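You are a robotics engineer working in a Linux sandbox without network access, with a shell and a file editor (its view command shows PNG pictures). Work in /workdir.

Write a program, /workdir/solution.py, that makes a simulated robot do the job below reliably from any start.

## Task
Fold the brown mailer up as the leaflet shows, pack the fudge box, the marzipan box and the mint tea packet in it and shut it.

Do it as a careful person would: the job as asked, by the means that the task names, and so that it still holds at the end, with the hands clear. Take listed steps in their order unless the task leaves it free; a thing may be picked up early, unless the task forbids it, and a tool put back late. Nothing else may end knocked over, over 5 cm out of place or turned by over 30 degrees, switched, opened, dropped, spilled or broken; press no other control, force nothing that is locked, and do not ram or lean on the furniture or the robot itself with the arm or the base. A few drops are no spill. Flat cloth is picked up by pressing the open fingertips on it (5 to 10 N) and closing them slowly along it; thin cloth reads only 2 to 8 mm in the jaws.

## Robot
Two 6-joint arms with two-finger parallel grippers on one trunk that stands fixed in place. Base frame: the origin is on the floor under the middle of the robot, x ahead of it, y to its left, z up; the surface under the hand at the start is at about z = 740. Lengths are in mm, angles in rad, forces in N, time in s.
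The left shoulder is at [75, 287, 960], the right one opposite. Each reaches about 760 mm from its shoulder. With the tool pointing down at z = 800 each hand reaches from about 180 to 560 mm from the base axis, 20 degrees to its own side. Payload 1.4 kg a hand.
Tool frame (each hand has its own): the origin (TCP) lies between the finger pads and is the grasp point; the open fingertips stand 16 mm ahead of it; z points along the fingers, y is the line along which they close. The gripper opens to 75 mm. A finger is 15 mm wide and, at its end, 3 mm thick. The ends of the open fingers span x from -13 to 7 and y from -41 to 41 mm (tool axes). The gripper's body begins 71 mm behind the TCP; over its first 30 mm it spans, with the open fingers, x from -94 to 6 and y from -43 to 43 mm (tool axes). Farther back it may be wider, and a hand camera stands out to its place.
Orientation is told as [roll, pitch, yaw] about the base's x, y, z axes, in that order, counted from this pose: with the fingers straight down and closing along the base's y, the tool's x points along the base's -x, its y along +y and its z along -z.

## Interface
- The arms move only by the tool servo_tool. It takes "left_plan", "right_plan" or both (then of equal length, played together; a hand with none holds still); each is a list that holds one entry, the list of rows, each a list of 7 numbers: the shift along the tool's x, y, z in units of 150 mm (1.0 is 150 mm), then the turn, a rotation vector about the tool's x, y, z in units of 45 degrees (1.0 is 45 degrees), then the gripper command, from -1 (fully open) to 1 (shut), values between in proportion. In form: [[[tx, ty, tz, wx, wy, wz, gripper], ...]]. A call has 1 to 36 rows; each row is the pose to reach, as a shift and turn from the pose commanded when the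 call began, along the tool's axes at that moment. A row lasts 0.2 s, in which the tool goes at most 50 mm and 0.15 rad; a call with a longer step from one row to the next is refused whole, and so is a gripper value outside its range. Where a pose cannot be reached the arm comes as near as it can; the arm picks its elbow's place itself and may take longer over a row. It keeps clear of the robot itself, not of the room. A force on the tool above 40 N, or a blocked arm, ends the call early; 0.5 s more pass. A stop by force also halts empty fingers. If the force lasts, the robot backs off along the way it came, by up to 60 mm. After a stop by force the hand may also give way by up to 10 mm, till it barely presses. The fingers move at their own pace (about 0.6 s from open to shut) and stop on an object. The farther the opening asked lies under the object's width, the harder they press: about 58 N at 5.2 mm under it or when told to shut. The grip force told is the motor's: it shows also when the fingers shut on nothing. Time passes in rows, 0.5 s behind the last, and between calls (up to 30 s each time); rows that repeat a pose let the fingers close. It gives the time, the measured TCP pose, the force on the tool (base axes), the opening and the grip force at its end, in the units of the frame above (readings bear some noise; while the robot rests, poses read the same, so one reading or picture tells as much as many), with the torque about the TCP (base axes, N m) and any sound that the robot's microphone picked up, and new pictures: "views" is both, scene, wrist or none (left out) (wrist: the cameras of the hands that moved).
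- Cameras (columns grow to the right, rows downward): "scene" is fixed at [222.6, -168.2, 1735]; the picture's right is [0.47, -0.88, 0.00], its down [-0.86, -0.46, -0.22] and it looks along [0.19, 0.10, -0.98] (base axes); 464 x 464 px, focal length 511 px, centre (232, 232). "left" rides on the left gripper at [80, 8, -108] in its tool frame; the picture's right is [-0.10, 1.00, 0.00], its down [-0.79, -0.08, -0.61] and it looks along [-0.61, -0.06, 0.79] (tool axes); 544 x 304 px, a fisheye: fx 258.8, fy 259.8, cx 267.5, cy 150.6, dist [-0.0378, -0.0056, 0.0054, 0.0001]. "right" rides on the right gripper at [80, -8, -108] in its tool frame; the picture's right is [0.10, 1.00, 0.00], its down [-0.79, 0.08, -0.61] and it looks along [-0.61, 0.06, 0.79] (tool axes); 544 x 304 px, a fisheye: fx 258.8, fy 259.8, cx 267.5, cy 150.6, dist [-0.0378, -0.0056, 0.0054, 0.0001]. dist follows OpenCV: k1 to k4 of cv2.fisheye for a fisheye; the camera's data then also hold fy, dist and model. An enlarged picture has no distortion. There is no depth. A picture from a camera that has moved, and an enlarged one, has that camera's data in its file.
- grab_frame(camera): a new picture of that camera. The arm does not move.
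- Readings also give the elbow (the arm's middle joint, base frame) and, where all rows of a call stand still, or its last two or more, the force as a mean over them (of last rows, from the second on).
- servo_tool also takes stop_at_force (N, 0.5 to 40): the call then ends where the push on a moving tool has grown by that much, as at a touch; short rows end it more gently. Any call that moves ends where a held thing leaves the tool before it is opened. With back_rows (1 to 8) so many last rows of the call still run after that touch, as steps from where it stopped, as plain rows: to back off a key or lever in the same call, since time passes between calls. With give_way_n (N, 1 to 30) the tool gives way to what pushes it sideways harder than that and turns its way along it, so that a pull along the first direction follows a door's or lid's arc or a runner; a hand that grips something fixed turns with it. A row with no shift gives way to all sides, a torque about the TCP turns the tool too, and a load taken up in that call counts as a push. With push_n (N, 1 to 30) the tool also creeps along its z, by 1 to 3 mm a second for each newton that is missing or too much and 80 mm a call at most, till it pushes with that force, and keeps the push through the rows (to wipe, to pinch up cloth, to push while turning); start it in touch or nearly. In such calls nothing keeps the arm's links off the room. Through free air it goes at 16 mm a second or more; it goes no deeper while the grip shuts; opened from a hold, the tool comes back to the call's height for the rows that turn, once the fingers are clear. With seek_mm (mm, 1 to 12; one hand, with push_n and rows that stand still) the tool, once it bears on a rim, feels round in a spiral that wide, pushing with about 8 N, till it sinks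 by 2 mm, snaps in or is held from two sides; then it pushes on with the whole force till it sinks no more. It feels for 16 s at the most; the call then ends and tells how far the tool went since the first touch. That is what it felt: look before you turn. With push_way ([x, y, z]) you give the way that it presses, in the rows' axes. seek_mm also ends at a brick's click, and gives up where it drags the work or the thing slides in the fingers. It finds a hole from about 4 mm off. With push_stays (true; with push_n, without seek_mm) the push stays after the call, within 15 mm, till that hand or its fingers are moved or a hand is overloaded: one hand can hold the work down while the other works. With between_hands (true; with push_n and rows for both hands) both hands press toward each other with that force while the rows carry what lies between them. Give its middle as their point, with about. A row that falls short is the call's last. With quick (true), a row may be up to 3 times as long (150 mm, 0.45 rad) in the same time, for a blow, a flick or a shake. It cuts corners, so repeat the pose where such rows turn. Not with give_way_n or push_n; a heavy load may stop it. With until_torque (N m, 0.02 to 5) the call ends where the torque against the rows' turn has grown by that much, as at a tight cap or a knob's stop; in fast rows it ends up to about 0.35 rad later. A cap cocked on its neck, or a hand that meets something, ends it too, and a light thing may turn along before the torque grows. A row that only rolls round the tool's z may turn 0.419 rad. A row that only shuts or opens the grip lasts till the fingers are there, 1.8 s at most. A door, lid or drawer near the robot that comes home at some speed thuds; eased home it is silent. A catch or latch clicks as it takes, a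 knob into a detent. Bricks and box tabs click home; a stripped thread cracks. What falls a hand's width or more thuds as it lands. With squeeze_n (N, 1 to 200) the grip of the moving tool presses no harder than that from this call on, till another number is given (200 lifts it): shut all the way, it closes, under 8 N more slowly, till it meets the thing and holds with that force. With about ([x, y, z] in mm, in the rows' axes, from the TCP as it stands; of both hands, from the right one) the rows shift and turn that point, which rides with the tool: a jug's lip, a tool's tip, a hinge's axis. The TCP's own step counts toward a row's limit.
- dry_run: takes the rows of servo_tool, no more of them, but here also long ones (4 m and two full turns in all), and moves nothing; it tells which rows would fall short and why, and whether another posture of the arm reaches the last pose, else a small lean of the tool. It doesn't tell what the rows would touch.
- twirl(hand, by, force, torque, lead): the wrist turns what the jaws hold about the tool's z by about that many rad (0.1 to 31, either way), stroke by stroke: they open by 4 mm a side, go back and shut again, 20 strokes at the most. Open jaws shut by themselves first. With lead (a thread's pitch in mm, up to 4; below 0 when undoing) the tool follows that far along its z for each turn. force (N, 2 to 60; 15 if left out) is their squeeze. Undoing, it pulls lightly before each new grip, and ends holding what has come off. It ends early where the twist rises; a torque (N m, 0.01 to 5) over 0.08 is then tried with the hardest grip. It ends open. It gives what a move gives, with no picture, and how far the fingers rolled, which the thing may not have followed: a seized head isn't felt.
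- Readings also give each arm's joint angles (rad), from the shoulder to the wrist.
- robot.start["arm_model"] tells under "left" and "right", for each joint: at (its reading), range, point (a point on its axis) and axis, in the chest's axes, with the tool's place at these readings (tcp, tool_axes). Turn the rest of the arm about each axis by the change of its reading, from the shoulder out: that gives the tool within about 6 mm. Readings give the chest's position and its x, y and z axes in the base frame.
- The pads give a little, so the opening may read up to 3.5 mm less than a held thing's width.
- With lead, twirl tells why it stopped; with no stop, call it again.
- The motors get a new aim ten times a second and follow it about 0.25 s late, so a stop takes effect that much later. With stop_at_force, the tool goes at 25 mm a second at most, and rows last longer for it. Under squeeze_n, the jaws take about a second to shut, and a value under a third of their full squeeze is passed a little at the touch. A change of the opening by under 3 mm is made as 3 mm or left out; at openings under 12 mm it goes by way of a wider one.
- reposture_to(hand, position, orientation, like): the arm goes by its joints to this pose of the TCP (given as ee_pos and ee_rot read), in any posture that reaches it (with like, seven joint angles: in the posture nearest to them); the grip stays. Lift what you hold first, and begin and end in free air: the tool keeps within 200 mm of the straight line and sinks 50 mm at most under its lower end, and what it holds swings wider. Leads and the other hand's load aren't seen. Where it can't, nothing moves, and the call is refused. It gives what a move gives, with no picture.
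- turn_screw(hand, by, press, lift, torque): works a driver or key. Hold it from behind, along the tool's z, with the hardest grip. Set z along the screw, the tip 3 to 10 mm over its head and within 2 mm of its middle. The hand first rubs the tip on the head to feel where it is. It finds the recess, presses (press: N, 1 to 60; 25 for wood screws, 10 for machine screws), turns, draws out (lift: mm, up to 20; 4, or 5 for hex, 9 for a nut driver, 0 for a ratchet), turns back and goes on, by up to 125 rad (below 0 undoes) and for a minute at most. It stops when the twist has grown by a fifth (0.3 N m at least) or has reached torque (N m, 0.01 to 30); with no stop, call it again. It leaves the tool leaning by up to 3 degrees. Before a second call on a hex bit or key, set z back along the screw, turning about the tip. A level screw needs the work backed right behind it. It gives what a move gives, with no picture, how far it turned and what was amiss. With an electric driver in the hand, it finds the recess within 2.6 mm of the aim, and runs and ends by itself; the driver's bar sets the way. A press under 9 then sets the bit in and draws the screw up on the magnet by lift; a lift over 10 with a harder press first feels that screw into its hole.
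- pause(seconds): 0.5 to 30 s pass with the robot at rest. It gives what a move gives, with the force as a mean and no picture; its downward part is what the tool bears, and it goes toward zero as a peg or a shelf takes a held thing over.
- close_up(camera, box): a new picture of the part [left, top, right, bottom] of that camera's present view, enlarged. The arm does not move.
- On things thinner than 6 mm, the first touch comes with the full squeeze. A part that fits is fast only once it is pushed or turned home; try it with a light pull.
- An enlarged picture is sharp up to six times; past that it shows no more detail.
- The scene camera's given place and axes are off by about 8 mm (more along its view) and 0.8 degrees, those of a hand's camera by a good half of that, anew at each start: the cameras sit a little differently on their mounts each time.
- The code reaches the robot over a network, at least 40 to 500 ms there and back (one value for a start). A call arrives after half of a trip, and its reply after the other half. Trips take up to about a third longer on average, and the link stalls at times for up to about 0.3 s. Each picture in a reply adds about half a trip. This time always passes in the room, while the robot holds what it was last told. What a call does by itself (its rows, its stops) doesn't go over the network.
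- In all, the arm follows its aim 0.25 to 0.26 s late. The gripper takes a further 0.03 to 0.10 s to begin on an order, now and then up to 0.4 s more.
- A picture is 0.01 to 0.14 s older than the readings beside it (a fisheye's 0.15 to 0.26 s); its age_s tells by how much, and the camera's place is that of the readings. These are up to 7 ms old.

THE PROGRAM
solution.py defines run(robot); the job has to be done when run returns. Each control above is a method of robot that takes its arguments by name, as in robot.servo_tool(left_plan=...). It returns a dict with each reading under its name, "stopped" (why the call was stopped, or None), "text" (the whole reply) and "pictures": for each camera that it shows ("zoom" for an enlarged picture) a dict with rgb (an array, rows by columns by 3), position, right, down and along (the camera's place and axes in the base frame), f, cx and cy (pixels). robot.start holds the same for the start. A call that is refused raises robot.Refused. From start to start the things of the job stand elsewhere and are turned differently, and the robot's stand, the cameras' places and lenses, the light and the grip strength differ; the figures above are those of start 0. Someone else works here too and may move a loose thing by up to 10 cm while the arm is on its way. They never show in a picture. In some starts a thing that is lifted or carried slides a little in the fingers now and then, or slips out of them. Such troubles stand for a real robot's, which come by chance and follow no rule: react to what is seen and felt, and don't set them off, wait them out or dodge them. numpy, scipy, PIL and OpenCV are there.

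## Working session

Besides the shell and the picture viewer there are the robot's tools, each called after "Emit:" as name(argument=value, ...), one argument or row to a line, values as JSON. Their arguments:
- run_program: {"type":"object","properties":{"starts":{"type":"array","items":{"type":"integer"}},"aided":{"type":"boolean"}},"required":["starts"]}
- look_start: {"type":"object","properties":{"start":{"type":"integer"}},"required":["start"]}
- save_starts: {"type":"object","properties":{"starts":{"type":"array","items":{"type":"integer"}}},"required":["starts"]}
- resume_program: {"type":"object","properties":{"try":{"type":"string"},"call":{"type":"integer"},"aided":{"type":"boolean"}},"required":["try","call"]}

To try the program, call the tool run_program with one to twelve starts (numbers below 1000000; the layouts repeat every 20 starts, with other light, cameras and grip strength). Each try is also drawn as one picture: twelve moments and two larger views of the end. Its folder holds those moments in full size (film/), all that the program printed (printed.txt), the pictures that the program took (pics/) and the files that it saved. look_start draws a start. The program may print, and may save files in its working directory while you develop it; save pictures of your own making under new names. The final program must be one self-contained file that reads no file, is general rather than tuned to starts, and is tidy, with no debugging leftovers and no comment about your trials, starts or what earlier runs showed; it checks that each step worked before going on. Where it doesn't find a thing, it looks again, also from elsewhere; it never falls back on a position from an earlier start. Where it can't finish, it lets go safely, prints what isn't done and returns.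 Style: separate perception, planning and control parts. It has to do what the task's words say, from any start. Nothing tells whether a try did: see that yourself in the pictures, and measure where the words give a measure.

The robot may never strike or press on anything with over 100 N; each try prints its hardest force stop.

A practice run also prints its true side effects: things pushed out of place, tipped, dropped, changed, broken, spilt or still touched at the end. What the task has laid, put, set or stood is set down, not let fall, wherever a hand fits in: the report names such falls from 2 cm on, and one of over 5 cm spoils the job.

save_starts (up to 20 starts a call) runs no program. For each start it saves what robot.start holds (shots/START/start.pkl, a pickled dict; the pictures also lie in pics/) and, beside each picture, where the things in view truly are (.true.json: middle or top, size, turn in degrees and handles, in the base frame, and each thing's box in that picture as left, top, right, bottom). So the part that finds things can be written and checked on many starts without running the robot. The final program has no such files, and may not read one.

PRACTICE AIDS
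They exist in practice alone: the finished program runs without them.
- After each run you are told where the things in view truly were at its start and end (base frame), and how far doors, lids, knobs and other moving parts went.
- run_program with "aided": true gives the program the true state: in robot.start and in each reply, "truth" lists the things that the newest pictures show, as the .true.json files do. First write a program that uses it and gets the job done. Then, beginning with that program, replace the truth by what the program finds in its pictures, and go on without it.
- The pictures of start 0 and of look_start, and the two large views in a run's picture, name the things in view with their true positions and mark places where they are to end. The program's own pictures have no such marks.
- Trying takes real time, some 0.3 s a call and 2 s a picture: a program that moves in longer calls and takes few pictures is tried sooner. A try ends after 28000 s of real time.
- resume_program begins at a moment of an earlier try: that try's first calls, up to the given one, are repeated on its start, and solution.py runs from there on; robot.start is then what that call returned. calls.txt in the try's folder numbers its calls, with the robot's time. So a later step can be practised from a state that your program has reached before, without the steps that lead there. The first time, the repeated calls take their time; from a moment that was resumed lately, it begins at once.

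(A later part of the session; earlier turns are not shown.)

Emit:
run_program(
  starts=[0,1,2,3,4,10],
  aided=true,
)

```text
start 0: the program ran to its end; ended at 807 s after 290 calls; force stops 0; side effects: none; picture: runs/133_start0/film.png
truly, at the start (base frame, mm): brown mailer middle [307.0, -45.0, 741.0], turned -65.0 degrees; fudge box middle [508.0, 228.0, 749.0], turned -31.0 degrees; brown mailer inside top [311.0, -44.0, 743.0], turned -65.0 degrees; marzipan box middle [251.0, -256.0, 749.0], turned -16.0 degrees; mint tea packet middle [545.0, -277.0, 749.0], turned 94.0 degrees; brown mailer left outer wall middle [255.0, 68.0, 741.0], turned to -0.0 degrees (shut 90.0, open 0.0); brown mailer left wall top middle [240.0, 100.0, 741.0], turned to 0.0 degrees (shut 90.0, open 0.0); brown mailer left inner wall middle [226.0, 131.0, 741.0], turned to 0.0 degrees (shut 90.0, open 0.0); brown mailer left back ear middle [340.0, 97.0, 741.0], turned to 0.0 degrees (shut 90.0, open 0.0); brown mailer right front ear middle [275.0, -188.0, 741.0], turned to -0.0 degrees (shut 90.0, open 0.0); brown mailer left front ear middle [178.0, 23.0, 741.0], turned to -0.0 degrees (shut 90.0, open 0.0); brown mailer right inner wall middle [389.0, -222.0, 741.0], turned to 0.0 degrees (shut 90.0, open 0.0); brown mailer right wall top middle [374.0, -191.0, 741.0], turned to 0.0 degrees (shut 90.0, open 0.0); brown mailer right outer wall middle [360.0, -159.0, 741.0], turned to -0.0 degrees (shut 90.0, open 0.0); long slat middle [361.0, -403.0, 770.0], turned -180.0 degrees; brown mailer back wall middle [390.0, -7.0, 741.0], turned to -0.0 degrees (shut 90.0, open 0.0)
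truly, at the end (base frame, mm): brown mailer middle [354.0, 33.0, 741.0], turned -89.0 degrees; brown mailer right wall top middle [355.0, -57.0, 805.0], turned to 81.4 degrees (shut 90.0, open 0.0); brown mailer left wall top middle [352.0, 123.0, 805.0], turned to 80.5 degrees (shut 90.0, open 0.0); brown mailer right outer wall middle [355.0, -61.0, 773.0], turned to 89.6 degrees (shut 90.0, open 0.0); brown mailer left outer wall middle [352.0, 126.0, 773.0], turned to 89.6 degrees (shut 90.0, open 0.0); brown mailer right inner wall middle [355.0, -53.0, 775.0], turned to 97.9 degrees (shut 90.0, open 0.0); brown mailer left inner wall middle [352.0, 119.0, 775.0], turned to 98.7 degrees (shut 90.0, open 0.0); brown mailer right lid wing middle [356.0, -46.0, 779.0], turned to 97.2 degrees (shut 90.0, open 0.0); thumb screw middle [351.0, 431.0, 779.0], turned -90.0 degrees; brown mailer lid middle [354.0, 33.0, 802.0], turned to 91.5 degrees (shut 90.0, open 0.0); waste strainer middle [261.0, 431.0, 765.0], turned -90.0 degrees; brown mailer front wall middle [294.0, 32.0, 773.0], turned to 89.3 degrees (shut 90.0, open 0.0); brown mailer tuck flap middle [297.0, 32.0, 772.0], turned to 88.1 degrees (shut 90.0, open 0.0); long slat middle [361.0, -403.0, 770.0], turned -180.0 degrees; waste cover middle [441.0, 431.0, 765.0], turned -90.0 degrees; brown mailer back wall middle [412.0, 34.0, 773.0], turned to 90.8 degrees (shut 90.0, open 0.0)
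truly, parts that move: brown mailer left outer wall turns from 90 (shut) to 0 (open) degrees: -0 at the start, -0 to 90.4 on the way, 89.6 at the end; brown mailer left wall top turns from 90 (shut) to 0 (open) degrees: 0 at the start, 0 to 82.2 on the way, 80.5 at the end; brown mailer left inner wall turns from 90 (shut) to 0 (open) degrees: 0 at the start, 0 to 111.6 on the way, 98.7 at the end; brown mailer left back ear turns from 90 (shut) to 0 (open) degrees: 0 at the start, 0 to 152.1 on the way, 89.5 at the end; brown mailer right front ear turns from 90 (shut) to 0 (open) degrees: -0 at the start, -13.9 to 141.9 on the way, 89.5 at the end; brown mailer left front ear turns from 90 (shut) to 0 (open) degrees: -0 at the start, -13.9 to 148.2 on the way, 89.5 at the end; brown mailer right inner wall turns from 90 (shut) to 0 (open) degrees: 0 at the start, 0 to 106.6 on the way, 97.9 at the end; brown mailer right wall top turns from 90 (shut) to 0 (open) degrees: 0 at the start, 0 to 97.5 on the way, 81.4 at the end

start 1: the program ran to its end; ended at 349 s after 111 calls; force stops 0; side effects: none; picture: runs/133_start1/film.png
truly, at the start (base frame, mm): brown mailer middle [379.0, 29.0, 741.0], turned -77.0 degrees; fudge box middle [516.0, 246.0, 749.0], turned -25.0 degrees; brown mailer inside top [382.0, 30.0, 743.0], turned -77.0 degrees; marzipan box middle [363.0, -273.0, 749.0], turned 38.0 degrees; mint tea packet middle [530.0, -155.0, 749.0], turned 134.0 degrees; brown mailer left front ear middle [266.0, 122.0, 741.0], turned to -0.0 degrees (shut 90.0, open 0.0); brown mailer left outer wall middle [351.0, 151.0, 741.0], turned to -0.0 degrees (shut 90.0, open 0.0); brown mailer left wall top middle [343.0, 185.0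, 741.0], turned to 0.0 degrees (shut 90.0, open 0.0); brown mailer left inner wall middle [336.0, 218.0, 741.0], turned to 0.0 degrees (shut 90.0, open 0.0); brown mailer front wall middle [291.0, 9.0, 741.0], turned to 0.0 degrees (shut 90.0, open 0.0); brown mailer left back ear middle [440.0, 162.0, 741.0], turned to 0.0 degrees (shut 90.0, open 0.0); brown mailer right front ear middle [317.0, -104.0, 741.0], turned to -0.0 degrees (shut 90.0, open 0.0); brown mailer back wall middle [467.0, 49.0, 741.0], turned to -0.0 degrees (shut 90.0, open 0.0); brown mailer right inner wall middle [421.0, -161.0, 741.0], turned to 0.0 degrees (shut 90.0, open 0.0); brown mailer right wall top middle [414.0, -127.0, 741.0], turned to 0.0 degrees (shut 90.0, open 0.0); brown mailer right outer wall middle [406.0, -93.0, 741.0], turned to -0.0 degrees (shut 90.0, open 0.0)
truly, at the end (base frame, mm): brown mailer middle [356.0, 42.0, 742.0], turned -89.0 degrees; fudge box middle [533.0, 245.0, 749.0], turned -1.0 degrees; brown mailer inside top [360.0, 42.0, 743.0], turned -89.0 degrees; marzipan box middle [363.0, -273.0, 749.0], turned 38.0 degrees; mint tea packet middle [530.0, -155.0, 749.0], turned 134.0 degrees; brown mailer left inner wall middle [351.0, 236.0, 742.0], turned to -0.0 degrees (shut 90.0, open 0.0); brown mailer left wall top middle [352.0, 202.0, 742.0], turned to 0.1 degrees (shut 90.0, open 0.0); brown mailer left outer wall middle [353.0, 167.0, 742.0], turned to 0.0 degrees (shut 90.0, open 0.0); brown mailer right inner wall middle [360.0, -152.0, 742.0], turned to -0.0 degrees (shut 90.0, open 0.0); brown mailer left front ear middle [264.0, 156.0, 742.0], turned to 0.0 degrees (shut 90.0, open 0.0); brown mailer right wall top middle [360.0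, -118.0, 742.0], turned to 0.1 degrees (shut 90.0, open 0.0); brown mailer right front ear middle [269.0, -76.0, 742.0], turned to 0.1 degrees (shut 90.0, open 0.0); brown mailer right outer wall middle [359.0, -83.0, 742.0], turned to 0.1 degrees (shut 90.0, open 0.0); brown mailer left back ear middle [443.0, 135.0, 768.0], turned to 88.5 degrees (shut 90.0, open 0.0); brown mailer right back ear middle [447.0, -45.0, 768.0], turned to 91.3 degrees (shut 90.0, open 0.0); long slat middle [411.0, -353.0, 770.0], turned -180.0 degrees
truly, parts that move: brown mailer left front ear turns from 90 (shut) to 0 (open) degrees: -0 at the start, -0 to -0 on the way, 0 at the end; brown mailer left outer wall turns from 90 (shut) to 0 (open) degrees: -0 at the start, -0 to 0.1 on the way, 0 at the end; brown mailer left wall top turns from 90 (shut) to 0 (open) degrees: 0 at the start, 0 to 0.1 on the way, 0.1 at the end; brown mailer left inner wall turns from 90 (shut) to 0 (open) degrees: 0 at the start, 0 to 0 on the way, -0 at the end; brown mailer front wall turns from 90 (shut) to 0 (open) degrees: 0 at the start, 0 to 0.1 on the way, 0.1 at the end; brown mailer left back ear turns from 90 (shut) to 0 (open) degrees: 0 at the start, 0 to 151.2 on the way, 88.5 at the end; brown mailer right front ear turns from 90 (shut) to 0 (open) degrees: -0 at the start, -0 to 0.1 on the way, 0.1 at the end; brown mailer back wall turns from 90 (shut) to 0 (open) degrees: -0 at the start, -0 to -0 on the way, 0 at the end

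start 2: the program ran to its end; ended at 880 s after 330 calls; force stops 5, the hardest at 42 N; side effects: none; picture: runs/133_start2/film.png
truly, at the start (base frame, mm): brown mailer middle [343.0, 41.0, 741.0], turned -59.0 degrees; fudge box middle [593.0, 267.0, 749.0], turned -36.0 degrees; brown mailer inside top [346.0, 43.0, 743.0], turned -59.0 degrees; marzipan box middle [282.0, -226.0, 749.0], turned 26.0 degrees; mint tea packet middle [597.0, -202.0, 749.0], turned -40.0 degrees; brown mailer right front ear middle [326.0, -104.0, 741.0], turned to -0.0 degrees (shut 90.0, open 0.0); brown mailer left back ear middle [360.0, 187.0, 741.0], turned to 0.0 degrees (shut 90.0, open 0.0); brown mailer left outer wall middle [279.0, 148.0, 741.0], turned to -0.0 degrees (shut 90.0, open 0.0); brown mailer left wall top middle [261.0, 178.0, 741.0], turned to 0.0 degrees (shut 90.0, open 0.0); brown mailer right outer wall middle [407.0, -66.0, 741.0], turned to -0.0 degrees (shut 90.0, open 0.0); brown mailer left lid wing middle [444.0, 224.0, 741.0], turned to 0.0 degrees (shut 90.0, open 0.0); brown mailer right wall top middle [425.0, -96.0, 741.0], turned to 0.0 degrees (shut 90.0, open 0.0); brown mailer left inner wall middle [243.0, 208.0, 741.0], turned to 0.0 degrees (shut 90.0, open 0.0); brown mailer front wall middle [265.0, -5.0, 741.0], turned to 0.0 degrees (shut 90.0, open 0.0); brown mailer back wall middle [421.0, 87.0, 741.0], turned to -0.0 degrees (shut 90.0, open 0.0); brown mailer right inner wall middle [442.0, -126.0, 741.0], turned to 0.0 degrees (shut 90.0, open 0.0)
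truly, at the end (base frame, mm): brown mailer middle [375.0, 278.0, 741.0], turned -50.0 degrees; fudge box middle [342.0, 327.0, 752.0], turned 40.0 degrees; marzipan box middle [371.0, 281.0, 752.0], turned 42.0 degrees; mint tea packet middle [408.0, 234.0, 752.0], turned 37.0 degrees; brown mailer left lid wing middle [331.0, 345.0, 844.0], turned to 95.6 degrees (shut 90.0, open 0.0); brown mailer tuck flap middle [357.0, 262.0, 898.0], turned to 75.4 degrees (shut 90.0, open 0.0); brown mailer lid middle [398.0, 298.0, 855.0], turned to 27.9 degrees (shut 90.0, open 0.0); brown mailer left wall top middle [317.0, 347.0, 805.0], turned to 79.7 degrees (shut 90.0, open 0.0); brown mailer left inner wall middle [319.0, 344.0, 775.0], turned to 99.6 degrees (shut 90.0, open 0.0); brown mailer left outer wall middle [315.0, 349.0, 773.0], turned to 89.7 degrees (shut 90.0, open 0.0); brown mailer right lid wing middle [434.0, 223.0, 844.0], turned to 95.7 degrees (shut 90.0, open 0.0); brown mailer back wall middle [420.0, 315.0, 773.0], turned to 90.7 degrees (shut 90.0, open 0.0); brown mailer front wall middle [330.0, 240.0, 773.0], turned to 90.1 degrees (shut 90.0, open 0.0); brown mailer right wall top middle [433.0, 209.0, 805.0], turned to 80.9 degrees (shut 90.0, open 0.0); brown mailer right outer wall middle [435.0, 206.0, 773.0], turned to 89.6 degrees (shut 90.0, open 0.0); thumb screw middle [401.0, 531.0, 779.0], turned -90.0 degrees
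truly, parts that move: brown mailer right front ear turns from 90 (shut) to 0 (open) degrees: -0 at the start, -14.1 to 139.4 on the way, 89.5 at the end; brown mailer left back ear turns from 90 (shut) to 0 (open) degrees: 0 at the start, 0 to 150.7 on the way, 89.5 at the end; brown mailer left outer wall turns from 90 (shut) to 0 (open) degrees: -0 at the start, -0 to 90.4 on the way, 89.7 at the end; brown mailer left wall top turns from 90 (shut) to 0 (open) degrees: 0 at the start, 0 to 82.2 on the way, 79.7 at the end; brown mailer right outer wall turns from 90 (shut) to 0 (open) degrees: -0 at the start, -0 to 90.4 on the way, 89.6 at the end; brown mailer left lid wing turns from 90 (shut) to 0 (open) degrees: 0 at the start, 0 to 164.9 on the way, 95.6 at the end; brown mailer right wall top turns from 90 (shut) to 0 (open) degrees: 0 at the start, 0 to 93.1 on the way, 80.9 at the end; brown mailer left inner wall turns from 90 (shut) to 0 (open) degrees: 0 at the start, 0 to 111.3 on the way, 99.6 at the end

start 3: the program ran to its end; ended at 859 s after 320 calls; force stops 0; side effects: none; picture: runs/133_start3/film.png
truly, at the start (base frame, mm): brown mailer middle [354.0, 169.0, 741.0], turned -89.0 degrees; fudge box middle [527.0, 356.0, 749.0], turned -118.0 degrees; brown mailer inside top [358.0, 169.0, 743.0], turned -89.0 degrees; marzipan box middle [283.0, -158.0, 749.0], turned 78.0 degrees; mint tea packet middle [540.0, -65.0, 749.0], turned 156.0 degrees; brown mailer left front ear middle [262.0, 283.0, 741.0], turned to -0.0 degrees (shut 90.0, open 0.0); brown mailer left outer wall middle [351.0, 294.0, 741.0], turned to -0.0 degrees (shut 90.0, open 0.0); brown mailer left wall top middle [350.0, 329.0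, 741.0], turned to 0.0 degrees (shut 90.0, open 0.0); brown mailer right inner wall middle [359.0, -25.0, 741.0], turned to 0.0 degrees (shut 90.0, open 0.0); brown mailer right front ear middle [268.0, 50.0, 741.0], turned to -0.0 degrees (shut 90.0, open 0.0); brown mailer front wall middle [264.0, 167.0, 741.0], turned to 0.0 degrees (shut 90.0, open 0.0); brown mailer right wall top middle [358.0, 9.0, 741.0], turned to 0.0 degrees (shut 90.0, open 0.0); brown mailer left inner wall middle [349.0, 363.0, 741.0], turned to 0.0 degrees (shut 90.0, open 0.0); brown mailer right outer wall middle [357.0, 44.0, 741.0], turned to -0.0 degrees (shut 90.0, open 0.0); brown mailer left back ear middle [440.0, 287.0, 741.0], turned to 0.0 degrees (shut 90.0, open 0.0); brown mailer back wall middle [445.0, 171.0, 741.0], turned to -0.0 degrees (shut 90.0, open 0.0)
truly, at the end (base frame, mm): brown mailer middle [356.0, 29.0, 741.0], turned -90.0 degrees; brown mailer left wall top middle [355.0, 120.0, 805.0], turned to 89.6 degrees (shut 90.0, open 0.0); brown mailer right wall top middle [356.0, -61.0, 805.0], turned to 80.3 degrees (shut 90.0, open 0.0); long slat middle [411.0, -253.0, 770.0], turned -180.0 degrees; brown mailer left outer wall middle [355.0, 123.0, 773.0], turned to 89.6 degrees (shut 90.0, open 0.0); brown mailer right outer wall middle [356.0, -64.0, 773.0], turned to 89.6 degrees (shut 90.0, open 0.0); brown mailer right inner wall middle [356.0, -57.0, 775.0], turned to 98.9 degrees (shut 90.0, open 0.0); brown mailer left inner wall middle [355.0, 116.0, 774.0], turned to 89.7 degrees (shut 90.0, open 0.0); short slat middle [411.0, -293.0, 770.0], turned -180.0 degrees; long slat middle [411.0, -333.0, 770.0], turned -180.0 degrees; slat stand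 middle [411.0, -313.0, 752.0], turned -90.0 degrees; brown mailer lid middle [356.0, 29.0, 802.0], turned to 91.4 degrees (shut 90.0, open 0.0); short slat middle [411.0, -373.0, 770.0], turned -180.0 degrees; brown mailer front wall middle [296.0, 29.0, 773.0], turned to 89.3 degrees (shut 90.0, open 0.0); brown mailer tuck flap middle [299.0, 29.0, 772.0], turned to 88.1 degrees (shut 90.0, open 0.0); brown mailer back wall middle [414.0, 30.0, 773.0], turned to 90.9 degrees (shut 90.0, open 0.0)
truly, parts that move: brown mailer left front ear turns from 90 (shut) to 0 (open) degrees: -0 at the start, -18.9 to 146.3 on the way, 89.5 at the end; brown mailer left outer wall turns from 90 (shut) to 0 (open) degrees: -0 at the start, -0 to 90.5 on the way, 89.6 at the end; brown mailer left wall top turns from 90 (shut) to 0 (open) degrees: 0 at the start, 0 to 91.5 on the way, 89.6 at the end; brown mailer right inner wall turns from 90 (shut) to 0 (open) degrees: 0 at the start, 0 to 106 on the way, 98.9 at the end; brown mailer right front ear turns from 90 (shut) to 0 (open) degrees: -0 at the start, -18.9 to 142 on the way, 89.5 at the end; brown mailer front wall turns from 90 (shut) to 0 (open) degrees: 0 at the start, 0 to 144.8 on the way, 89.3 at the end; brown mailer right wall top turns from 90 (shut) to 0 (open) degrees: 0 at the start, 0 to 99 on the way, 80.3 at the end; brown mailer left inner wall turns from 90 (shut) to 0 (open) degrees: 0 at the start, 0 to 107.6 on the way, 89.7 at the end

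start 4: the program ran to its end; ended at 908 s after 306 calls; force stops 0; side effects: none; picture: runs/133_start4/film.png
truly, at the start (base frame, mm): brown mailer middle [273.0, -35.0, 741.0], turned -98.0 degrees; fudge box middle [462.0, 206.0, 749.0], turned -149.0 degrees; brown mailer inside top [277.0, -36.0, 743.0], turned -98.0 degrees; marzipan box middle [268.0, -323.0, 749.0], turned 18.0 degrees; mint tea packet middle [535.0, -264.0, 749.0], turned -9.0 degrees; brown mailer left outer wall middle [289.0, 89.0, 741.0], turned to -0.0 degrees (shut 90.0, open 0.0); brown mailer left back ear middle [377.0, 68.0, 741.0], turned to 0.0 degrees (shut 90.0, open 0.0); brown mailer left wall top middle [294.0, 123.0, 741.0], turned to 0.0 degrees (shut 90.0, open 0.0); brown mailer left inner wall middle [299.0, 157.0, 741.0], turned to 0.0 degrees (shut 90.0, open 0.0); brown mailer left front ear middle [200.0, 92.0, 741.0], turned to -0.0 degrees (shut 90.0, open 0.0); brown mailer back wall middle [363.0, -47.0, 741.0], turned to -0.0 degrees (shut 90.0, open 0.0); brown mailer left lid wing middle [465.0, 45.0, 741.0], turned to 0.0 degrees (shut 90.0, open 0.0); brown mailer front wall middle [183.0, -23.0, 741.0], turned to 0.0 degrees (shut 90.0, open 0.0); brown mailer right back ear middle [346.0, -162.0, 741.0], turned to 0.0 degrees (shut 90.0, open 0.0); brown mailer right inner wall middle [247.0, -227.0, 741.0], turned to 0.0 degrees (shut 90.0, open 0.0); brown mailer right wall top middle [251.0, -193.0, 741.0], turned to 0.0 degrees (shut 90.0, open 0.0)
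truly, at the end (base frame, mm): brown mailer middle [345.0, 29.0, 741.0], turned -88.0 degrees; brown mailer left wall top middle [343.0, 119.0, 805.0], turned to 80.5 degrees (shut 90.0, open 0.0); brown mailer right wall top middle [348.0, -62.0, 805.0], turned to 87.6 degrees (shut 90.0, open 0.0); brown mailer right outer wall middle [348.0, -65.0, 773.0], turned to 89.6 degrees (shut 90.0, open 0.0); brown mailer left outer wall middle [343.0, 122.0, 773.0], turned to 89.6 degrees (shut 90.0, open 0.0); brown mailer left inner wall middle [343.0, 115.0, 775.0], turned to 98.7 degrees (shut 90.0, open 0.0); brown mailer right inner wall middle [348.0, -58.0, 774.0], turned to 91.8 degrees (shut 90.0, open 0.0); brown mailer right lid wing middle [349.0, -51.0, 779.0], turned to 96.7 degrees (shut 90.0, open 0.0); thumb screw middle [351.0, 431.0, 779.0], turned -90.0 degrees; brown mailer lid middle [346.0, 29.0, 802.0], turned to 91.5 degrees (shut 90.0, open 0.0); waste strainer middle [261.0, 431.0, 765.0], turned -90.0 degrees; brown mailer front wall middle [286.0, 27.0, 773.0], turned to 89.3 degrees (shut 90.0, open 0.0); long slat middle [361.0, -403.0, 770.0], turned 180.0 degrees; brown mailer back wall middle [404.0, 30.0, 773.0], turned to 90.8 degrees (shut 90.0, open 0.0); waste cover middle [441.0, 431.0, 765.0], turned -90.0 degrees; short slat middle [361.0, -443.0, 770.0], turned 180.0 degrees
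truly, parts that move: brown mailer left outer wall turns from 90 (shut) to 0 (open) degrees: -0 at the start, -0 to 90.4 on the way, 89.6 at the end; brown mailer left back ear turns from 90 (shut) to 0 (open) degrees: 0 at the start, 0 to 153.4 on the way, 89.5 at the end; brown mailer left wall top turns from 90 (shut) to 0 (open) degrees: 0 at the start, 0 to 98.3 on the way, 80.5 at the end; brown mailer left inner wall turns from 90 (shut) to 0 (open) degrees: 0 at the start, 0 to 106.6 on the way, 98.7 at the end; brown mailer left front ear turns from 90 (shut) to 0 (open) degrees: -0 at the start, -14.6 to 141.5 on the way, 89.5 at the end; brown mailer back wall turns from 90 (shut) to 0 (open) degrees: -0 at the start, -0 to 91.2 on the way, 90.8 at the end; brown mailer left lid wing turns from 90 (shut) to 0 (open) degrees: 0 at the start, 0 to 166 on the way, 97.4 at the end; brown mailer front wall turns from 90 (shut) to 0 (open) degrees: 0 at the start, 0 to 143.3 on the way, 89.3 at the end

start 10: the program ran to its end; ended at 807 s after 291 calls; force stops 0; side effects: none; picture: runs/133_start10/film.png
truly, at the start (base frame, mm): brown mailer middle [364.0, 125.0, 741.0], turned -120.0 degrees; fudge box middle [589.0, 270.0, 749.0], turned -163.0 degrees; brown mailer inside top [368.0, 123.0, 743.0], turned -120.0 degrees; marzipan box middle [470.0, -220.0, 749.0], turned 108.0 degrees; mint tea packet middle [611.0, -172.0, 749.0], turned 5.0 degrees; brown mailer front wall middle [286.0, 170.0, 741.0], turned to 0.0 degrees (shut 90.0, open 0.0); brown mailer right inner wall middle [266.0, -43.0, 741.0], turned to 0.0 degrees (shut 90.0, open 0.0); brown mailer right wall top middle [283.0, -13.0, 741.0], turned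 to 0.0 degrees (shut 90.0, open 0.0); brown mailer right back ear middle [382.0, -20.0, 741.0], turned to 0.0 degrees (shut 90.0, open 0.0); brown mailer left outer wall middle [427.0, 233.0, 741.0], turned to -0.0 degrees (shut 90.0, open 0.0); brown mailer left front ear middle [346.0, 270.0, 741.0], turned to -0.0 degrees (shut 90.0, open 0.0); brown mailer right outer wall middle [301.0, 17.0, 741.0], turned to -0.0 degrees (shut 90.0, open 0.0); brown mailer left wall top middle [445.0, 263.0, 741.0], turned to 0.0 degrees (shut 90.0, open 0.0); brown mailer back wall middle [442.0, 79.0, 741.0], turned to -0.0 degrees (shut 90.0, open 0.0); brown mailer right lid wing middle [466.0, -57.0, 741.0], turned to 0.0 degrees (shut 90.0, open 0.0); brown mailer left back ear middle [500.0, 180.0, 741.0], turned to 0.0 degrees (shut 90.0, open 0.0)
truly, at the end (base frame, mm): brown mailer middle [353.0, 29.0, 741.0], turned -90.0 degrees; brown mailer left wall top middle [353.0, 119.0, 805.0], turned to 84.7 degrees (shut 90.0, open 0.0); brown mailer right wall top middle [354.0, -61.0, 805.0], turned to 80.6 degrees (shut 90.0, open 0.0); brown mailer left outer wall middle [353.0, 123.0, 773.0], turned to 89.6 degrees (shut 90.0, open 0.0); brown mailer left inner wall middle [353.0, 115.0, 774.0], turned to 94.6 degrees (shut 90.0, open 0.0); brown mailer right outer wall middle [354.0, -64.0, 773.0], turned to 89.6 degrees (shut 90.0, open 0.0); brown mailer right inner wall middle [354.0, -57.0, 775.0], turned to 98.7 degrees (shut 90.0, open 0.0); brown mailer right lid wing middle [354.0, -50.0, 779.0], turned to 97.5 degrees (shut 90.0, open 0.0); long slat middle [411.0, -303.0, 770.0], turned -180.0 degrees; short slat middle [411.0, -343.0, 770.0], turned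 -180.0 degrees; brown mailer lid middle [354.0, 29.0, 802.0], turned to 91.4 degrees (shut 90.0, open 0.0); brown mailer front wall middle [294.0, 29.0, 773.0], turned to 89.3 degrees (shut 90.0, open 0.0); brown mailer tuck flap middle [297.0, 29.0, 772.0], turned to 88.1 degrees (shut 90.0, open 0.0); long slat middle [411.0, -383.0, 770.0], turned -180.0 degrees; slat stand middle [411.0, -363.0, 752.0], turned -90.0 degrees; brown mailer back wall middle [412.0, 29.0, 773.0], turned to 90.9 degrees (shut 90.0, open 0.0)
truly, parts that move: brown mailer front wall turns from 90 (shut) to 0 (open) degrees: 0 at the start, 0 to 142.9 on the way, 89.3 at the end; brown mailer right inner wall turns from 90 (shut) to 0 (open) degrees: 0 at the start, 0 to 106.8 on the way, 98.7 at the end; brown mailer right wall top turns from 90 (shut) to 0 (open) degrees: 0 at the start, 0 to 96.3 on the way, 80.6 at the end; brown mailer right back ear turns from 90 (shut) to 0 (open) degrees: 0 at the start, 0 to 152.5 on the way, 89.5 at the end; brown mailer left outer wall turns from 90 (shut) to 0 (open) degrees: -0 at the start, -0 to 90.4 on the way, 89.6 at the end; brown mailer left front ear turns from 90 (shut) to 0 (open) degrees: -0 at the start, -13.7 to 144 on the way, 89.5 at the end; brown mailer right outer wall turns from 90 (shut) to 0 (open) degrees: -0 at the start, -0 to 90.4 on the way, 89.6 at the end; brown mailer left wall top turns from 90 (shut) to 0 (open) degrees: 0 at the start, 0 to 86.1 on the way, 84.7 at the end
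```

```bash
cd /workdir && ./sm 133
```

```text
--- 133_start0 [0] [1] @14 [2] @26 Lbe=19 @37 Lbe=88 [3] @49 Rbe=20 @60 Rbe=89 [4] @73 back=25 EASED r -0.01 raise_back_wall 1719 @86 back=35 [5] @90 front=0 base=35 @99 front=89 base=0 front:89/83 [6] @112 Lfe=86 [7] @127n4 Rfe=84 [8] @157 Lout=90 [9] @178 Rout=92 [10] @189 packed? fudg [27.3 71.3] (array([-4., 46., 12]), '-1', 0) @202 packed? mint [-69.4 -24.4] (array([1., -49., 12]), '-1', 0) @213 @224 packed? marz [-16.4 22.6] (array([-4., 1., 12]), '-1', 0) [11] @240sh0.85 flap=56 lid=3 [12] @252 Rwing=24 @264sh0.79 Rwing=105 Rwing:105/97 [13] @276sh0.83 Lwing=101 Lwing:101/98 Rwing:104/97 [14] shut? False 2.6~0.5 sh0.83 1.5 @288 lid=87 Lwing:102/98 lid:87/92 flap:100/88 Rwing:104/97 shut? True 89.2~1.1 sh0.87 91.5 
END stage 14 cpu 39 calls 290 {'Lout': 9
--- 133_start1 [0] [1] @15 @23 [2] @35 Lbe=19 @46 Lbe=88 [3] @58 Rbe=16 @69 Rbe=90 [4] 
 !! raising the back wall: the mailer is not where it was
 @79n4sh0.75 back=0 
 !! raising the back wall: the mailer is not where it was
 @87 back=-1 
 !! raising the back wall: the mailer is not where it was
 @95 back=-0 
 !! raising the back wall: the mailer is not where it was
 @103 back=-0 
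 !! raising the back wall: the mailer is not where it was
 @111 back=0 
 !! all
 
END stage 4 cpu 33 calls 111 {'Lfe': 0, --- 133_start10 [0] [1] @14 [2] @26 Lbe=16 @37 Lbe=89 [3] @49 Rbe=14 @60 Rbe=90 [4] @73 back=24 @86 back=37 [5] @90 front=0 base=37 @99 front=82 base=1 [6] @114n4 Lfe=85 [7] @129n4 Rfe=85 [8] @154 Lout=92 [9] @174 Rout=93 [10] @185 packed? mint [-71.6 -25.6] (array([-1., -50., 12]), '0', 0) @198 packed? marz [-14.8 22.8] (array([1., 3., 12]), '1', 0) @209 
 !! packing the fudge box: it is not in the hand
 @216 packed? fudg False (array([252., 292., 9]), '-1', 0) @231 packed? fudg [29.1 74.1] (array([-1., 49., 12]), '0', 0) [11] @247 flap=56 lid=5 [12] @262n6sh0.66 Rwing=99 lid:3/-1 flap:52/58 [13] @276n4sh0.78 Lwing=102 flap:51/57 Lwing:102/98 [14] shut? False 2.7~0.4 sh0.78 2.3 @289 lid=87 lid:87/91 flap:100/88 Lwing:102/98 shut? True 89.5~1.0 sh0.93 91.4 
END stage 14 cpu 54 calls 291 {'front': 
--- 133_start10 [0] [1] @14 [2] @26 Lbe=16 @37 Lbe=89 [3] @49 Rbe=14 @60 Rbe=90 [4] @73 back=24 @86 back=37 [5] @90 front=0 base=37 @99 front=82 base=1 [6] @114n4 Lfe=85 [7] @129n4 Rfe=85 [8] @154 Lout=92 [9] @174 Rout=93 [10] @185 packed? mint [-71.6 -25.6] (array([-1., -50., 12]), '0', 0) @198 packed? marz [-14.8 22.8] (array([1., 3., 12]), '1', 0) @209 
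 !! packing the fudge box: it is not in the hand
 @216 packed? fudg False (array([252., 292., 9]), '-1', 0) @231 packed? fudg [29.1 74.1] (array([-1., 49., 12]), '0', 0) [11] @247 flap=56 lid=5 [12] @262n6sh0.66 Rwing=99 lid:3/-1 flap:52/58 [13] @276n4sh0.78 Lwing=102 flap:51/57 Lwing:102/98 [14] shut? False 2.7~0.4 sh0.78 2.3 @289 lid=87 lid:87/91 flap:100/88 Lwing:102/98 shut? True 89.5~1.0 sh0.93 91.4 
END stage 14 cpu 54 calls 291 {'front': 
--- 133_start2 [0] [1] @14 [2] @26 Lbe=18 @37 Lbe=87 [3] @49 Rbe=3 @61 Rbe=28 @72 Rbe=89 [4] @85 back=24 @98 back=38 [5] @102 front=-0 base=38 @111 front=82 base=0 [6] @124 Lfe=83 [7] @139n4 Rfe=83 [8] 
 !! rolling the left wall: row 2 (left hand): limit at 42 N 
 @164 Lout=92 Ltop:82/74 Lin:96/105 back:82/89 @182 [9] @203 Rout=93 [10] @214 packed? fudg [28.5 71.9] (array([4., 48., 12]), '-1', 0) @227 packed? mint [-71.4 -26.2] (array([1., -50., 12]), '-2', 0) @238 @249 packed? marz [-20.7 18.3] (array([-4., -1., 12]), '1', 0) [11] @265 flap=57 lid=3 [12] @280n6sh0.76 Rwing=99 lid:2/-2 flap:53/58 [13] @294n4sh0.81 Lwing=101 Lwing:101/97 flap:52/58 [14] shut? False 1.3~0.5 sh0.81 1.2 @306 lid=22 Lwing:99/96 shut? False 21.6~0.5 sh0.86 21.8 
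 !! shutting the lid: a pose is out of reach
 @312 lid=21 shut? False 21.4~0.5 sh0.91 21.6 
 !! shutting the lid: a pose is out of reach
 @318sh0.82 lid=23 flap:69/75 shut? False 23.2~0.5 sh0.82 21.1 
 !! shutting the lid: a pose is out of reach
 @324sh0.82 lid=25 flap:70/75 shut? False 24.9~0.5 sh0.82 22.8 
 !! shutting the lid: a pose is out of reach
 @330 lid=29 shut? False 29.4~0.5 sh0.88 27.9 
 !! y", line 2052, in shut_lid
 
END stage 14 cpu 63 calls 330 {'Rfe': 90
--- 133_start3 [0] [1] @15 @24 @33 @41 [2] @53 Lbe=4 @65 Lbe=23 @76 Lbe=89 [3] @88 Rbe=16 @99 Rbe=90 [4] @112 back=22 @125 back=34 [5] @129 front=0 base=34 @138 front=79 base=29 Lfe:-0/-6 Rfe:0/-6 [6] @151 Lfe=85 Rfe:-0/-6 [7] @166n4 Rfe=83 [8] @181 back=38 @204 Lout=93 Ltop:82/90 Lin:96/89 [9] @224 Rout=93 [10] @235 packed? fudg [29.3 72.1] (array([-5., 46., 12]), '0', 0) @248 packed? mint [-69.2 -23.7] (array([1., -50., 12]), '-4', 0) @261 packed? marz [-15.3 23.6] (array([-4., -0., 12]), '0', 0) [11] @277sh0.80 flap=56 lid=3 lid:3/-0 [12] @292n6sh0.59 Rwing=103 Rwing:103/98 lid:2/-4 flap:51/58 [13] @306n4sh0.79 Lwing=98 Rwing:101/97 flap:52/58 [14] shut? False 2.2~0.5 sh0.79 1.3 @318sh0.80 lid=88 Rwing:101/97 lid:88/91 flap:100/88 shut? True 89.4~1.0 sh0.87 91.4 
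END stage 14 cpu 58 calls 320 {'Lfe': 90
--- 133_start4 [0] [1] @14 [2] @26 Lbe=3 @38 Lbe=28 @49 Lbe=89 [3] @61 Rbe=20 @72 Rbe=87 [4] @85 back=25 @98 back=39 [5] @102 front=1 base=38 @111 front=82 base=3 [6] @126n4 Lfe=84 [7] @141n4 Rfe=85 [8] @166 Rout=91 Rin:96/91 Rtop:82/88 [9] @187 Lout=91 [10] @198sh0.85 packed? fudg [23.4 69.2] (array([-2., 48., 12]), '0', 0) @211 packed? mint [-72.6 -29.3] (array([-3., -49., 12]), '-1', 0) @222 @233 packed? marz [-24.6 13.8] (array([0., -3., 12]), '0', 0) [11] @249sh0.84 flap=58 lid=3 [12] @263n4sh0.71 Rwing=105 Rwing:105/97 lid:3/-1 [13] @278n6sh0.76 Lwing=18 Lwing:18/14 Rwing:105/97 @290sh0.80 Lwing=103 Lwing:103/98 Rwing:104/97 [14] shut? False 2.9~0.4 sh0.80 2.0 @304n4sh0.83 lid=87 Lwing:103/97 Rwing:104/97 lid:87/92 flap:100/88 shut? True 90.9~1.2 sh0.80 91.5 
END stage 14 cpu 59 calls 306 {'Lout': 9
```

```bash
cd /workdir && ./lg 133_start1 170 3-4 | sed -n '1,60p' | grep -v "^1[0-9][0-9] " | head -60; ls runs/133_start1/pics | tail -30 | tr '\n' ' '
```

```text
--- 133_start1
== 3 fold the right back ear
47 L[75 59 66] F[-4 3 2] w59
 glance sh0.98/93 [0 2 0] d[-2 4]0.7
48 L[72 54 7] F[0 1 3] w59
49 L[70 57 3] F[0 2 24] w59
50 L[70 57 3] F[1 1 23] w59
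51 R[94 -138 55] F[0 -1 3] w40
 glance sh0.91/57 [0 -2 0] d[-1 6]0.6
52 R[94 -134 15] F[-1 -1 2] w40
53 R[91 -137 4] F[3 1 12] w40
54 R[91 -122 5] F[-4 -11 11] w41/3
55 R[88 -111 48] F[5 -8 4] w40 Rbe=39
56 R[93 -159 109] F[0 1 -5] w40 Rbe=17
57 L[75 64 50] F[0 -1 -3] w59
58 L[-29 209 174] F[3 -1 1] w74 R[-49 -205 175] F[5 0 0] w75
S@58 n2 sh0.97 Rbe=16~2.1 d[-2 7]1.0
59 L[73 58 67] F[-3 2 1] w59
 glance sh0.98/94 [0 2 0] d[-1 5]0.9
60 L[72 56 7] F[-4 2 6] w59
61 L[70 58 4] F[-3 2 23] w59
62 L[70 58 4] F[-1 3 22] w59
63 R[93 -145 60] F[0 0 3] w40
 glance sh0.94/68 [-1 -2 0] d[-1 7]0.9
64 R[91 -131 11] F[-1 -12 15] w40
65 R[91 -34 27] F[-4 -3 2] w40 Rbe=156
66 R[91 -34 27] F[-3 -3 2] w40
67 R[92 -118 111] F[1 1 -3] w40 Rbe=91
68 L[75 64 51] F[1 -2 -4] w59
69 L[-28 208 174] F[5 0 0] w74 R[-48 -204 174] F[4 2 0] w75
S@69 n2 sh0.98 Rbe=90~2.6 d[-2 6]0.9
== 4 raise the back wall
70 L[-1 37 68] F[-1 1 2] w59
 glance sh0.98/60 [1 2 0] d[-3 4]0.7
71 L[-6 41 7] F[-5 4 10] w59
72 L[-7 43 4] F[-3 3 26] w59
73 L[-7 43 5] F[-3 3 22] w59
74 R[109 -79 76] F[-11 -6 -2] w30
 glance sh0.00/0 [0 0 0] d[-3 4]0.7
!! raising the back wall: the mailer is not where it was
75 L[-12 83 56] F[2 -2 -2] w75 M[352 34]2
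76 R[147 -71 136] F[4 2 -5] w54
77 L[-32 212 175] F[0 0 -3] w75 R[-81 -222 221] F[2 1 1] w75
78 L[9 180 214] F[-3 0 -2] w75 R[-14 -183 212] F[2 -1 0] w75
79 L[-33 212 176] F[0 0 2] w75 R[-53 -206 174] F[-2 1 1] w75
S@79 n4 sh0.75 back=0~0.6 d[-2 7]0.7
80 L[-4 39 65] F[-1 1 4] w60
 glance sh0.97/61 [1 2 0] d[-3 5]0.5
81 L[-4 40 8] F[-1 2 8] w60
82 L[-6 43 4] F[-3 2 27] w60
83 L[-5 43 5] F[-2 1 23] w60
84 R[85 -87 81] F[-9 -5 0] w30
 glance sh0.01/0 [0 0 0] d[-3 5]0.5
!! raising the back wall: the mailer is not where it was
85 L[-12 85 58] F[0 0 -3] w75 M[352 36]2
86 R[137 -69 144] F[-13 -7 -5] w53
87 L[-31 212 173] F[2 -1 -2] w75 R[-77 -224 208] F[5 3 1] w74
S@87 n2 sh0.96 back=-1~0.6 d[-4 6]0.2
88 L[-1 40 63] F[1 1 3] w60
 glance sh0.97/61 [0 1 0] d[-3 5]0.3
112_right.json 112_right.png 116_left.json 116_left.png 116_right.json 116_right.png 117_left.json 117_left.png 122_right.json 122_right.png 125_left.json 125_left.png 125_right.json 125_right.png 126_left.json 126_left.png 131_right.json 131_right.png 134_left.json 134_left.png 134_right.json 134_right.png 136_left.json 136_left.png 140_right.json 140_right.png 144_left.json 144_left.png 144_right.json 144_right.png 
```

```bash
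cd /workdir && ./lg 133_start2 170 14-14 | head -40; ./lg 133_start2 170 8-8 | head -50
```

```text
--- 133_start2
== 14 shut the lid
shut? False 1.3~0.5 sh0.81 1.2
295 L[75 2 200] F[-9 4 -3] w54 lid=-3
 glance sh0.61/21 [0 0 0] d[0 -1]-0.6 Lwing:101/97 lid:1/-3 flap:52/58
296 L[-27 7 129] F[4 -2 3] w54 M[366 26]1 flap=80 lid=44
297 R[75 9 52] F[0 0 2] w0
298 R[66 9 45] F[8 2 -2] w0
299 L[0 4 113] F[1 -2 1] w42 R[60 8 45] F[2 0 -1] w0 M[363 25]1 flap=137 lid=37
300 L[-18 1 89] F[-4 5 17] w75 R[60 8 46] F[-3 -1 1] w0 M[358 25]0 flap=108 lid=40
301 R[91 11 114] F[1 1 -4] w0 M[358 24]0
302 R[-40 -208 169] F[3 1 -1] w75
303 L[-12 -1 77] F[-2 3 21] w75 M[358 24]1 flap=121
304 L[-16 0 73] F[3 4 27] w75
305 L[-48 2 130] F[0 0 -3] w75 M[316 29]0 flap=91 lid=21
306 L[-38 209 173] F[-5 -1 -1] w75 R[-41 -209 170] F[2 0 -2] w75 Ltop=80 M[366 181]54 back=89 flap=75
S@306 n2 sh0.86 lid=22~0.5 d[-1 2]-0.8 Lwing:99/96
shut? False 21.6~0.5 sh0.86 21.8
307 L[23 5 184] F[-1 2 2] w54
 glance sh0.90/39 [2 2 0] d[0 -1]-1.0 Lwing:99/96
308 L[-21 11 120] F[1 -3 2] w54 back=91 flap=88 lid=51
309 R[0 -137 182] F[-4 2 0] w0 {'right hand out of reach, a': "row 16 (row 16: the arm can't take that pose from this posture; short "}
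!! shutting the lid: a pose is out of reach
310 L[-20 10 120] F[0 0 -1] w75 row 2 (right hand): limit at 40 N (the readings are from aft lid=42
311 R[-37 -181 210] F[-9 6 -2] w24
312 L[105 128 176] F[-5 2 -2] w75 R[-232 -124 170] F[3 -2 0] w75 M[374 273]40 back=89 flap=72 lid=22
S@312 n2 sh0.91 lid=21~0.5 d[0 2]-1.4
shut? False 21.4~0.5 sh0.91 21.6
313 L[22 7 187] F[0 0 2] w54
 glance sh0.94/40 [-1 2 0] d[2 1]-1.5
314 L[-24 8 123] F[4 -1 2] w54 flap=89 lid=46
315 R[4 -152 184] F[-5 0 0] w0 {'right hand out of reach, a': 'row 14 (row 14: the arm is stretched; short by 4.0 mm and 0.052 rad)'}
!! shutting the lid: a pose is out of reach
316 L[-23 8 121] F[-1 1 1] w75 row 4 (right hand): limit at 40 N (the readings are from aft lid=40
317 R[-42 -204 169] F[11 -3 1] w24
318 L[6 79 174] F[-5 1 -1] w75 R[-257 -249 173] F[7 -2 0] w75 M[376 277]41 flap=75 lid=21
S@318 n2 sh0.82 lid=23~0.5 d[0 1]-0.8 flap:69/75
shut? False 23.2~0.5 sh0.82 21.1
319 L[18 6 184] F[1 0 2] w54
 glance sh0.93/40 [1 2 0] d[0 -1]-1.2
--- 133_start2
== 8 roll the first side wall
140 R[63 -92 96] F[1 1 2] w30
 glance sh0.91/64 [-3 -2 0] d[0 2]-0.3
141 R[63 -90 44] F[-2 0 2] w30
142 R[64 -90 43] F[-4 -3 4] w2 M[367 62]0
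143 R[26 -94 32] F[-4 -1 24] w2 M[368 62]0 Rbe=91 back=72
144 R[8 -93 20] F[7 0 24] w2 Rbe=89 back=91
145 R[8 -93 20] F[8 1 23] w2
146 L[27 246 21] F[-1 0 2] w0 M[368 62]-1
147 R[13 -101 23] F[-4 3 19] w2 M[368 61]-1 t7 Rout=7 back=88
148 L[29 213 18] F[4 3 -3] w0
149 R[14 -93 24] F[-5 -5 20] w2 Lin=4 Lout=8 Ltop=4 M[369 62]-1 Rout=1
150 L[2 88 77] F[0 4 5] w60 Lbe=90 Lfe=90 Lin=12 Lout=90 Ltop=28 M[369 62]0
151 L[25 87 17] F[-12 2 21] w22 Lin=92 Ltop=77 M[373 62]-2
152 L[27 89 20] F[4 -1 2] w9/39 Lin=111 Ltop=69 M[374 62]-2
153 L[26 89 20] F[5 -3 1] w9/39
154 L[26 90 20] F[2 -2 2] w9/39
155 L[25 89 19] F[4 -1 14] w9/40
156 L[24 89 18] F[3 -1 17] w9/39
157 L[25 90 18] F[-4 1 28] w9/39
158 L[24 90 16] F[-1 0 31] w9/39 Lin=109 Ltop=71
159 L[22 91 14] F[-1 -1 31] w9/40
160 L[26 90 18] F[-9 4 21] w9/13 row 2 (left hand): limit at 42 N (the readings are from afte Lin=103 Ltop=77
!! rolling the left wall: stopped in row 2 (left hand): the force on the tool passed its limit at 42 N (the readings are from after the stop); the commanded pose is now t
161 L[-25 90 63] F[4 -2 -3] w33 M[375 64]-2
162 R[32 -90 36] F[-5 -3 0] w2 Ltop=74 M[385 69]-5 t3 Rbe=85
163 R[-10 -88 112] F[1 0 -4] w30 Lin=105 M[387 67]-3
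164 L[-41 212 172] F[-5 -1 -1] w75 R[-38 -213 174] F[-4 -1 -2] w75
S@164 n2 sh0.92 Lout=92~1.7 d[-5 0]-0.4 Ltop:82/74 Lin:96/105 back:82/89
165 L[30 91 92] F[0 0 2] w40 back=83
 glance sh0.85/62 [-1 -2 0] d[-3 1]0.2
166 L[31 91 24] F[-1 0 4] w40
167 L[32 91 24] F[-1 -1 4] w9/53 M[387 66]-3
168 L[32 90 24] F[-4 1 6] w9/14 Lin=107
169 L[32 90 24] F[-3 2 8] w9/14 M[388 66]-3
170 L[33 91 23] F[-3 -1 12] w9/14
171 L[34 90 23] F[-6 2 10] w9/14 M[389 66]-3
172 L[34 90 22] F[-4 -2 15] w9/14 M[390 65]-3
173 L[34 90 21] F[-7 2 15] w9/15 M[391 65]-3
174 L[33 90 19] F[-5 0 18] w9/14
175 L[33 90 18] F[-6 0 26] w9/14
176 L[32 91 15] F[-10 2 26] w9/14 Lin=105
177 L[31 91 14] F[-9 0 26] w9/14 Ltop=77
178 L[31 91 13] F[-10 1 30] w9/15 Lin=102 Ltop=79
179 L[31 92 13] F[-10 1 38] w9/14 Lin=99 Ltop=81 {'heard': 'click, click'}
180 L[34 91 23] F[-1 1 0] w9/53 M[388 67]-3 t1 back=85 front=87
181 L[-31 89 81] F[4 -1 -3] w30 M[388 67]-3 back=86
182 L[-64 208 171] F[-3 0 0] w75 R[-44 -215 174] F[-4 -1 -2] w75
S@182 n2 sh0.92 d[-3 1]-0.5
```

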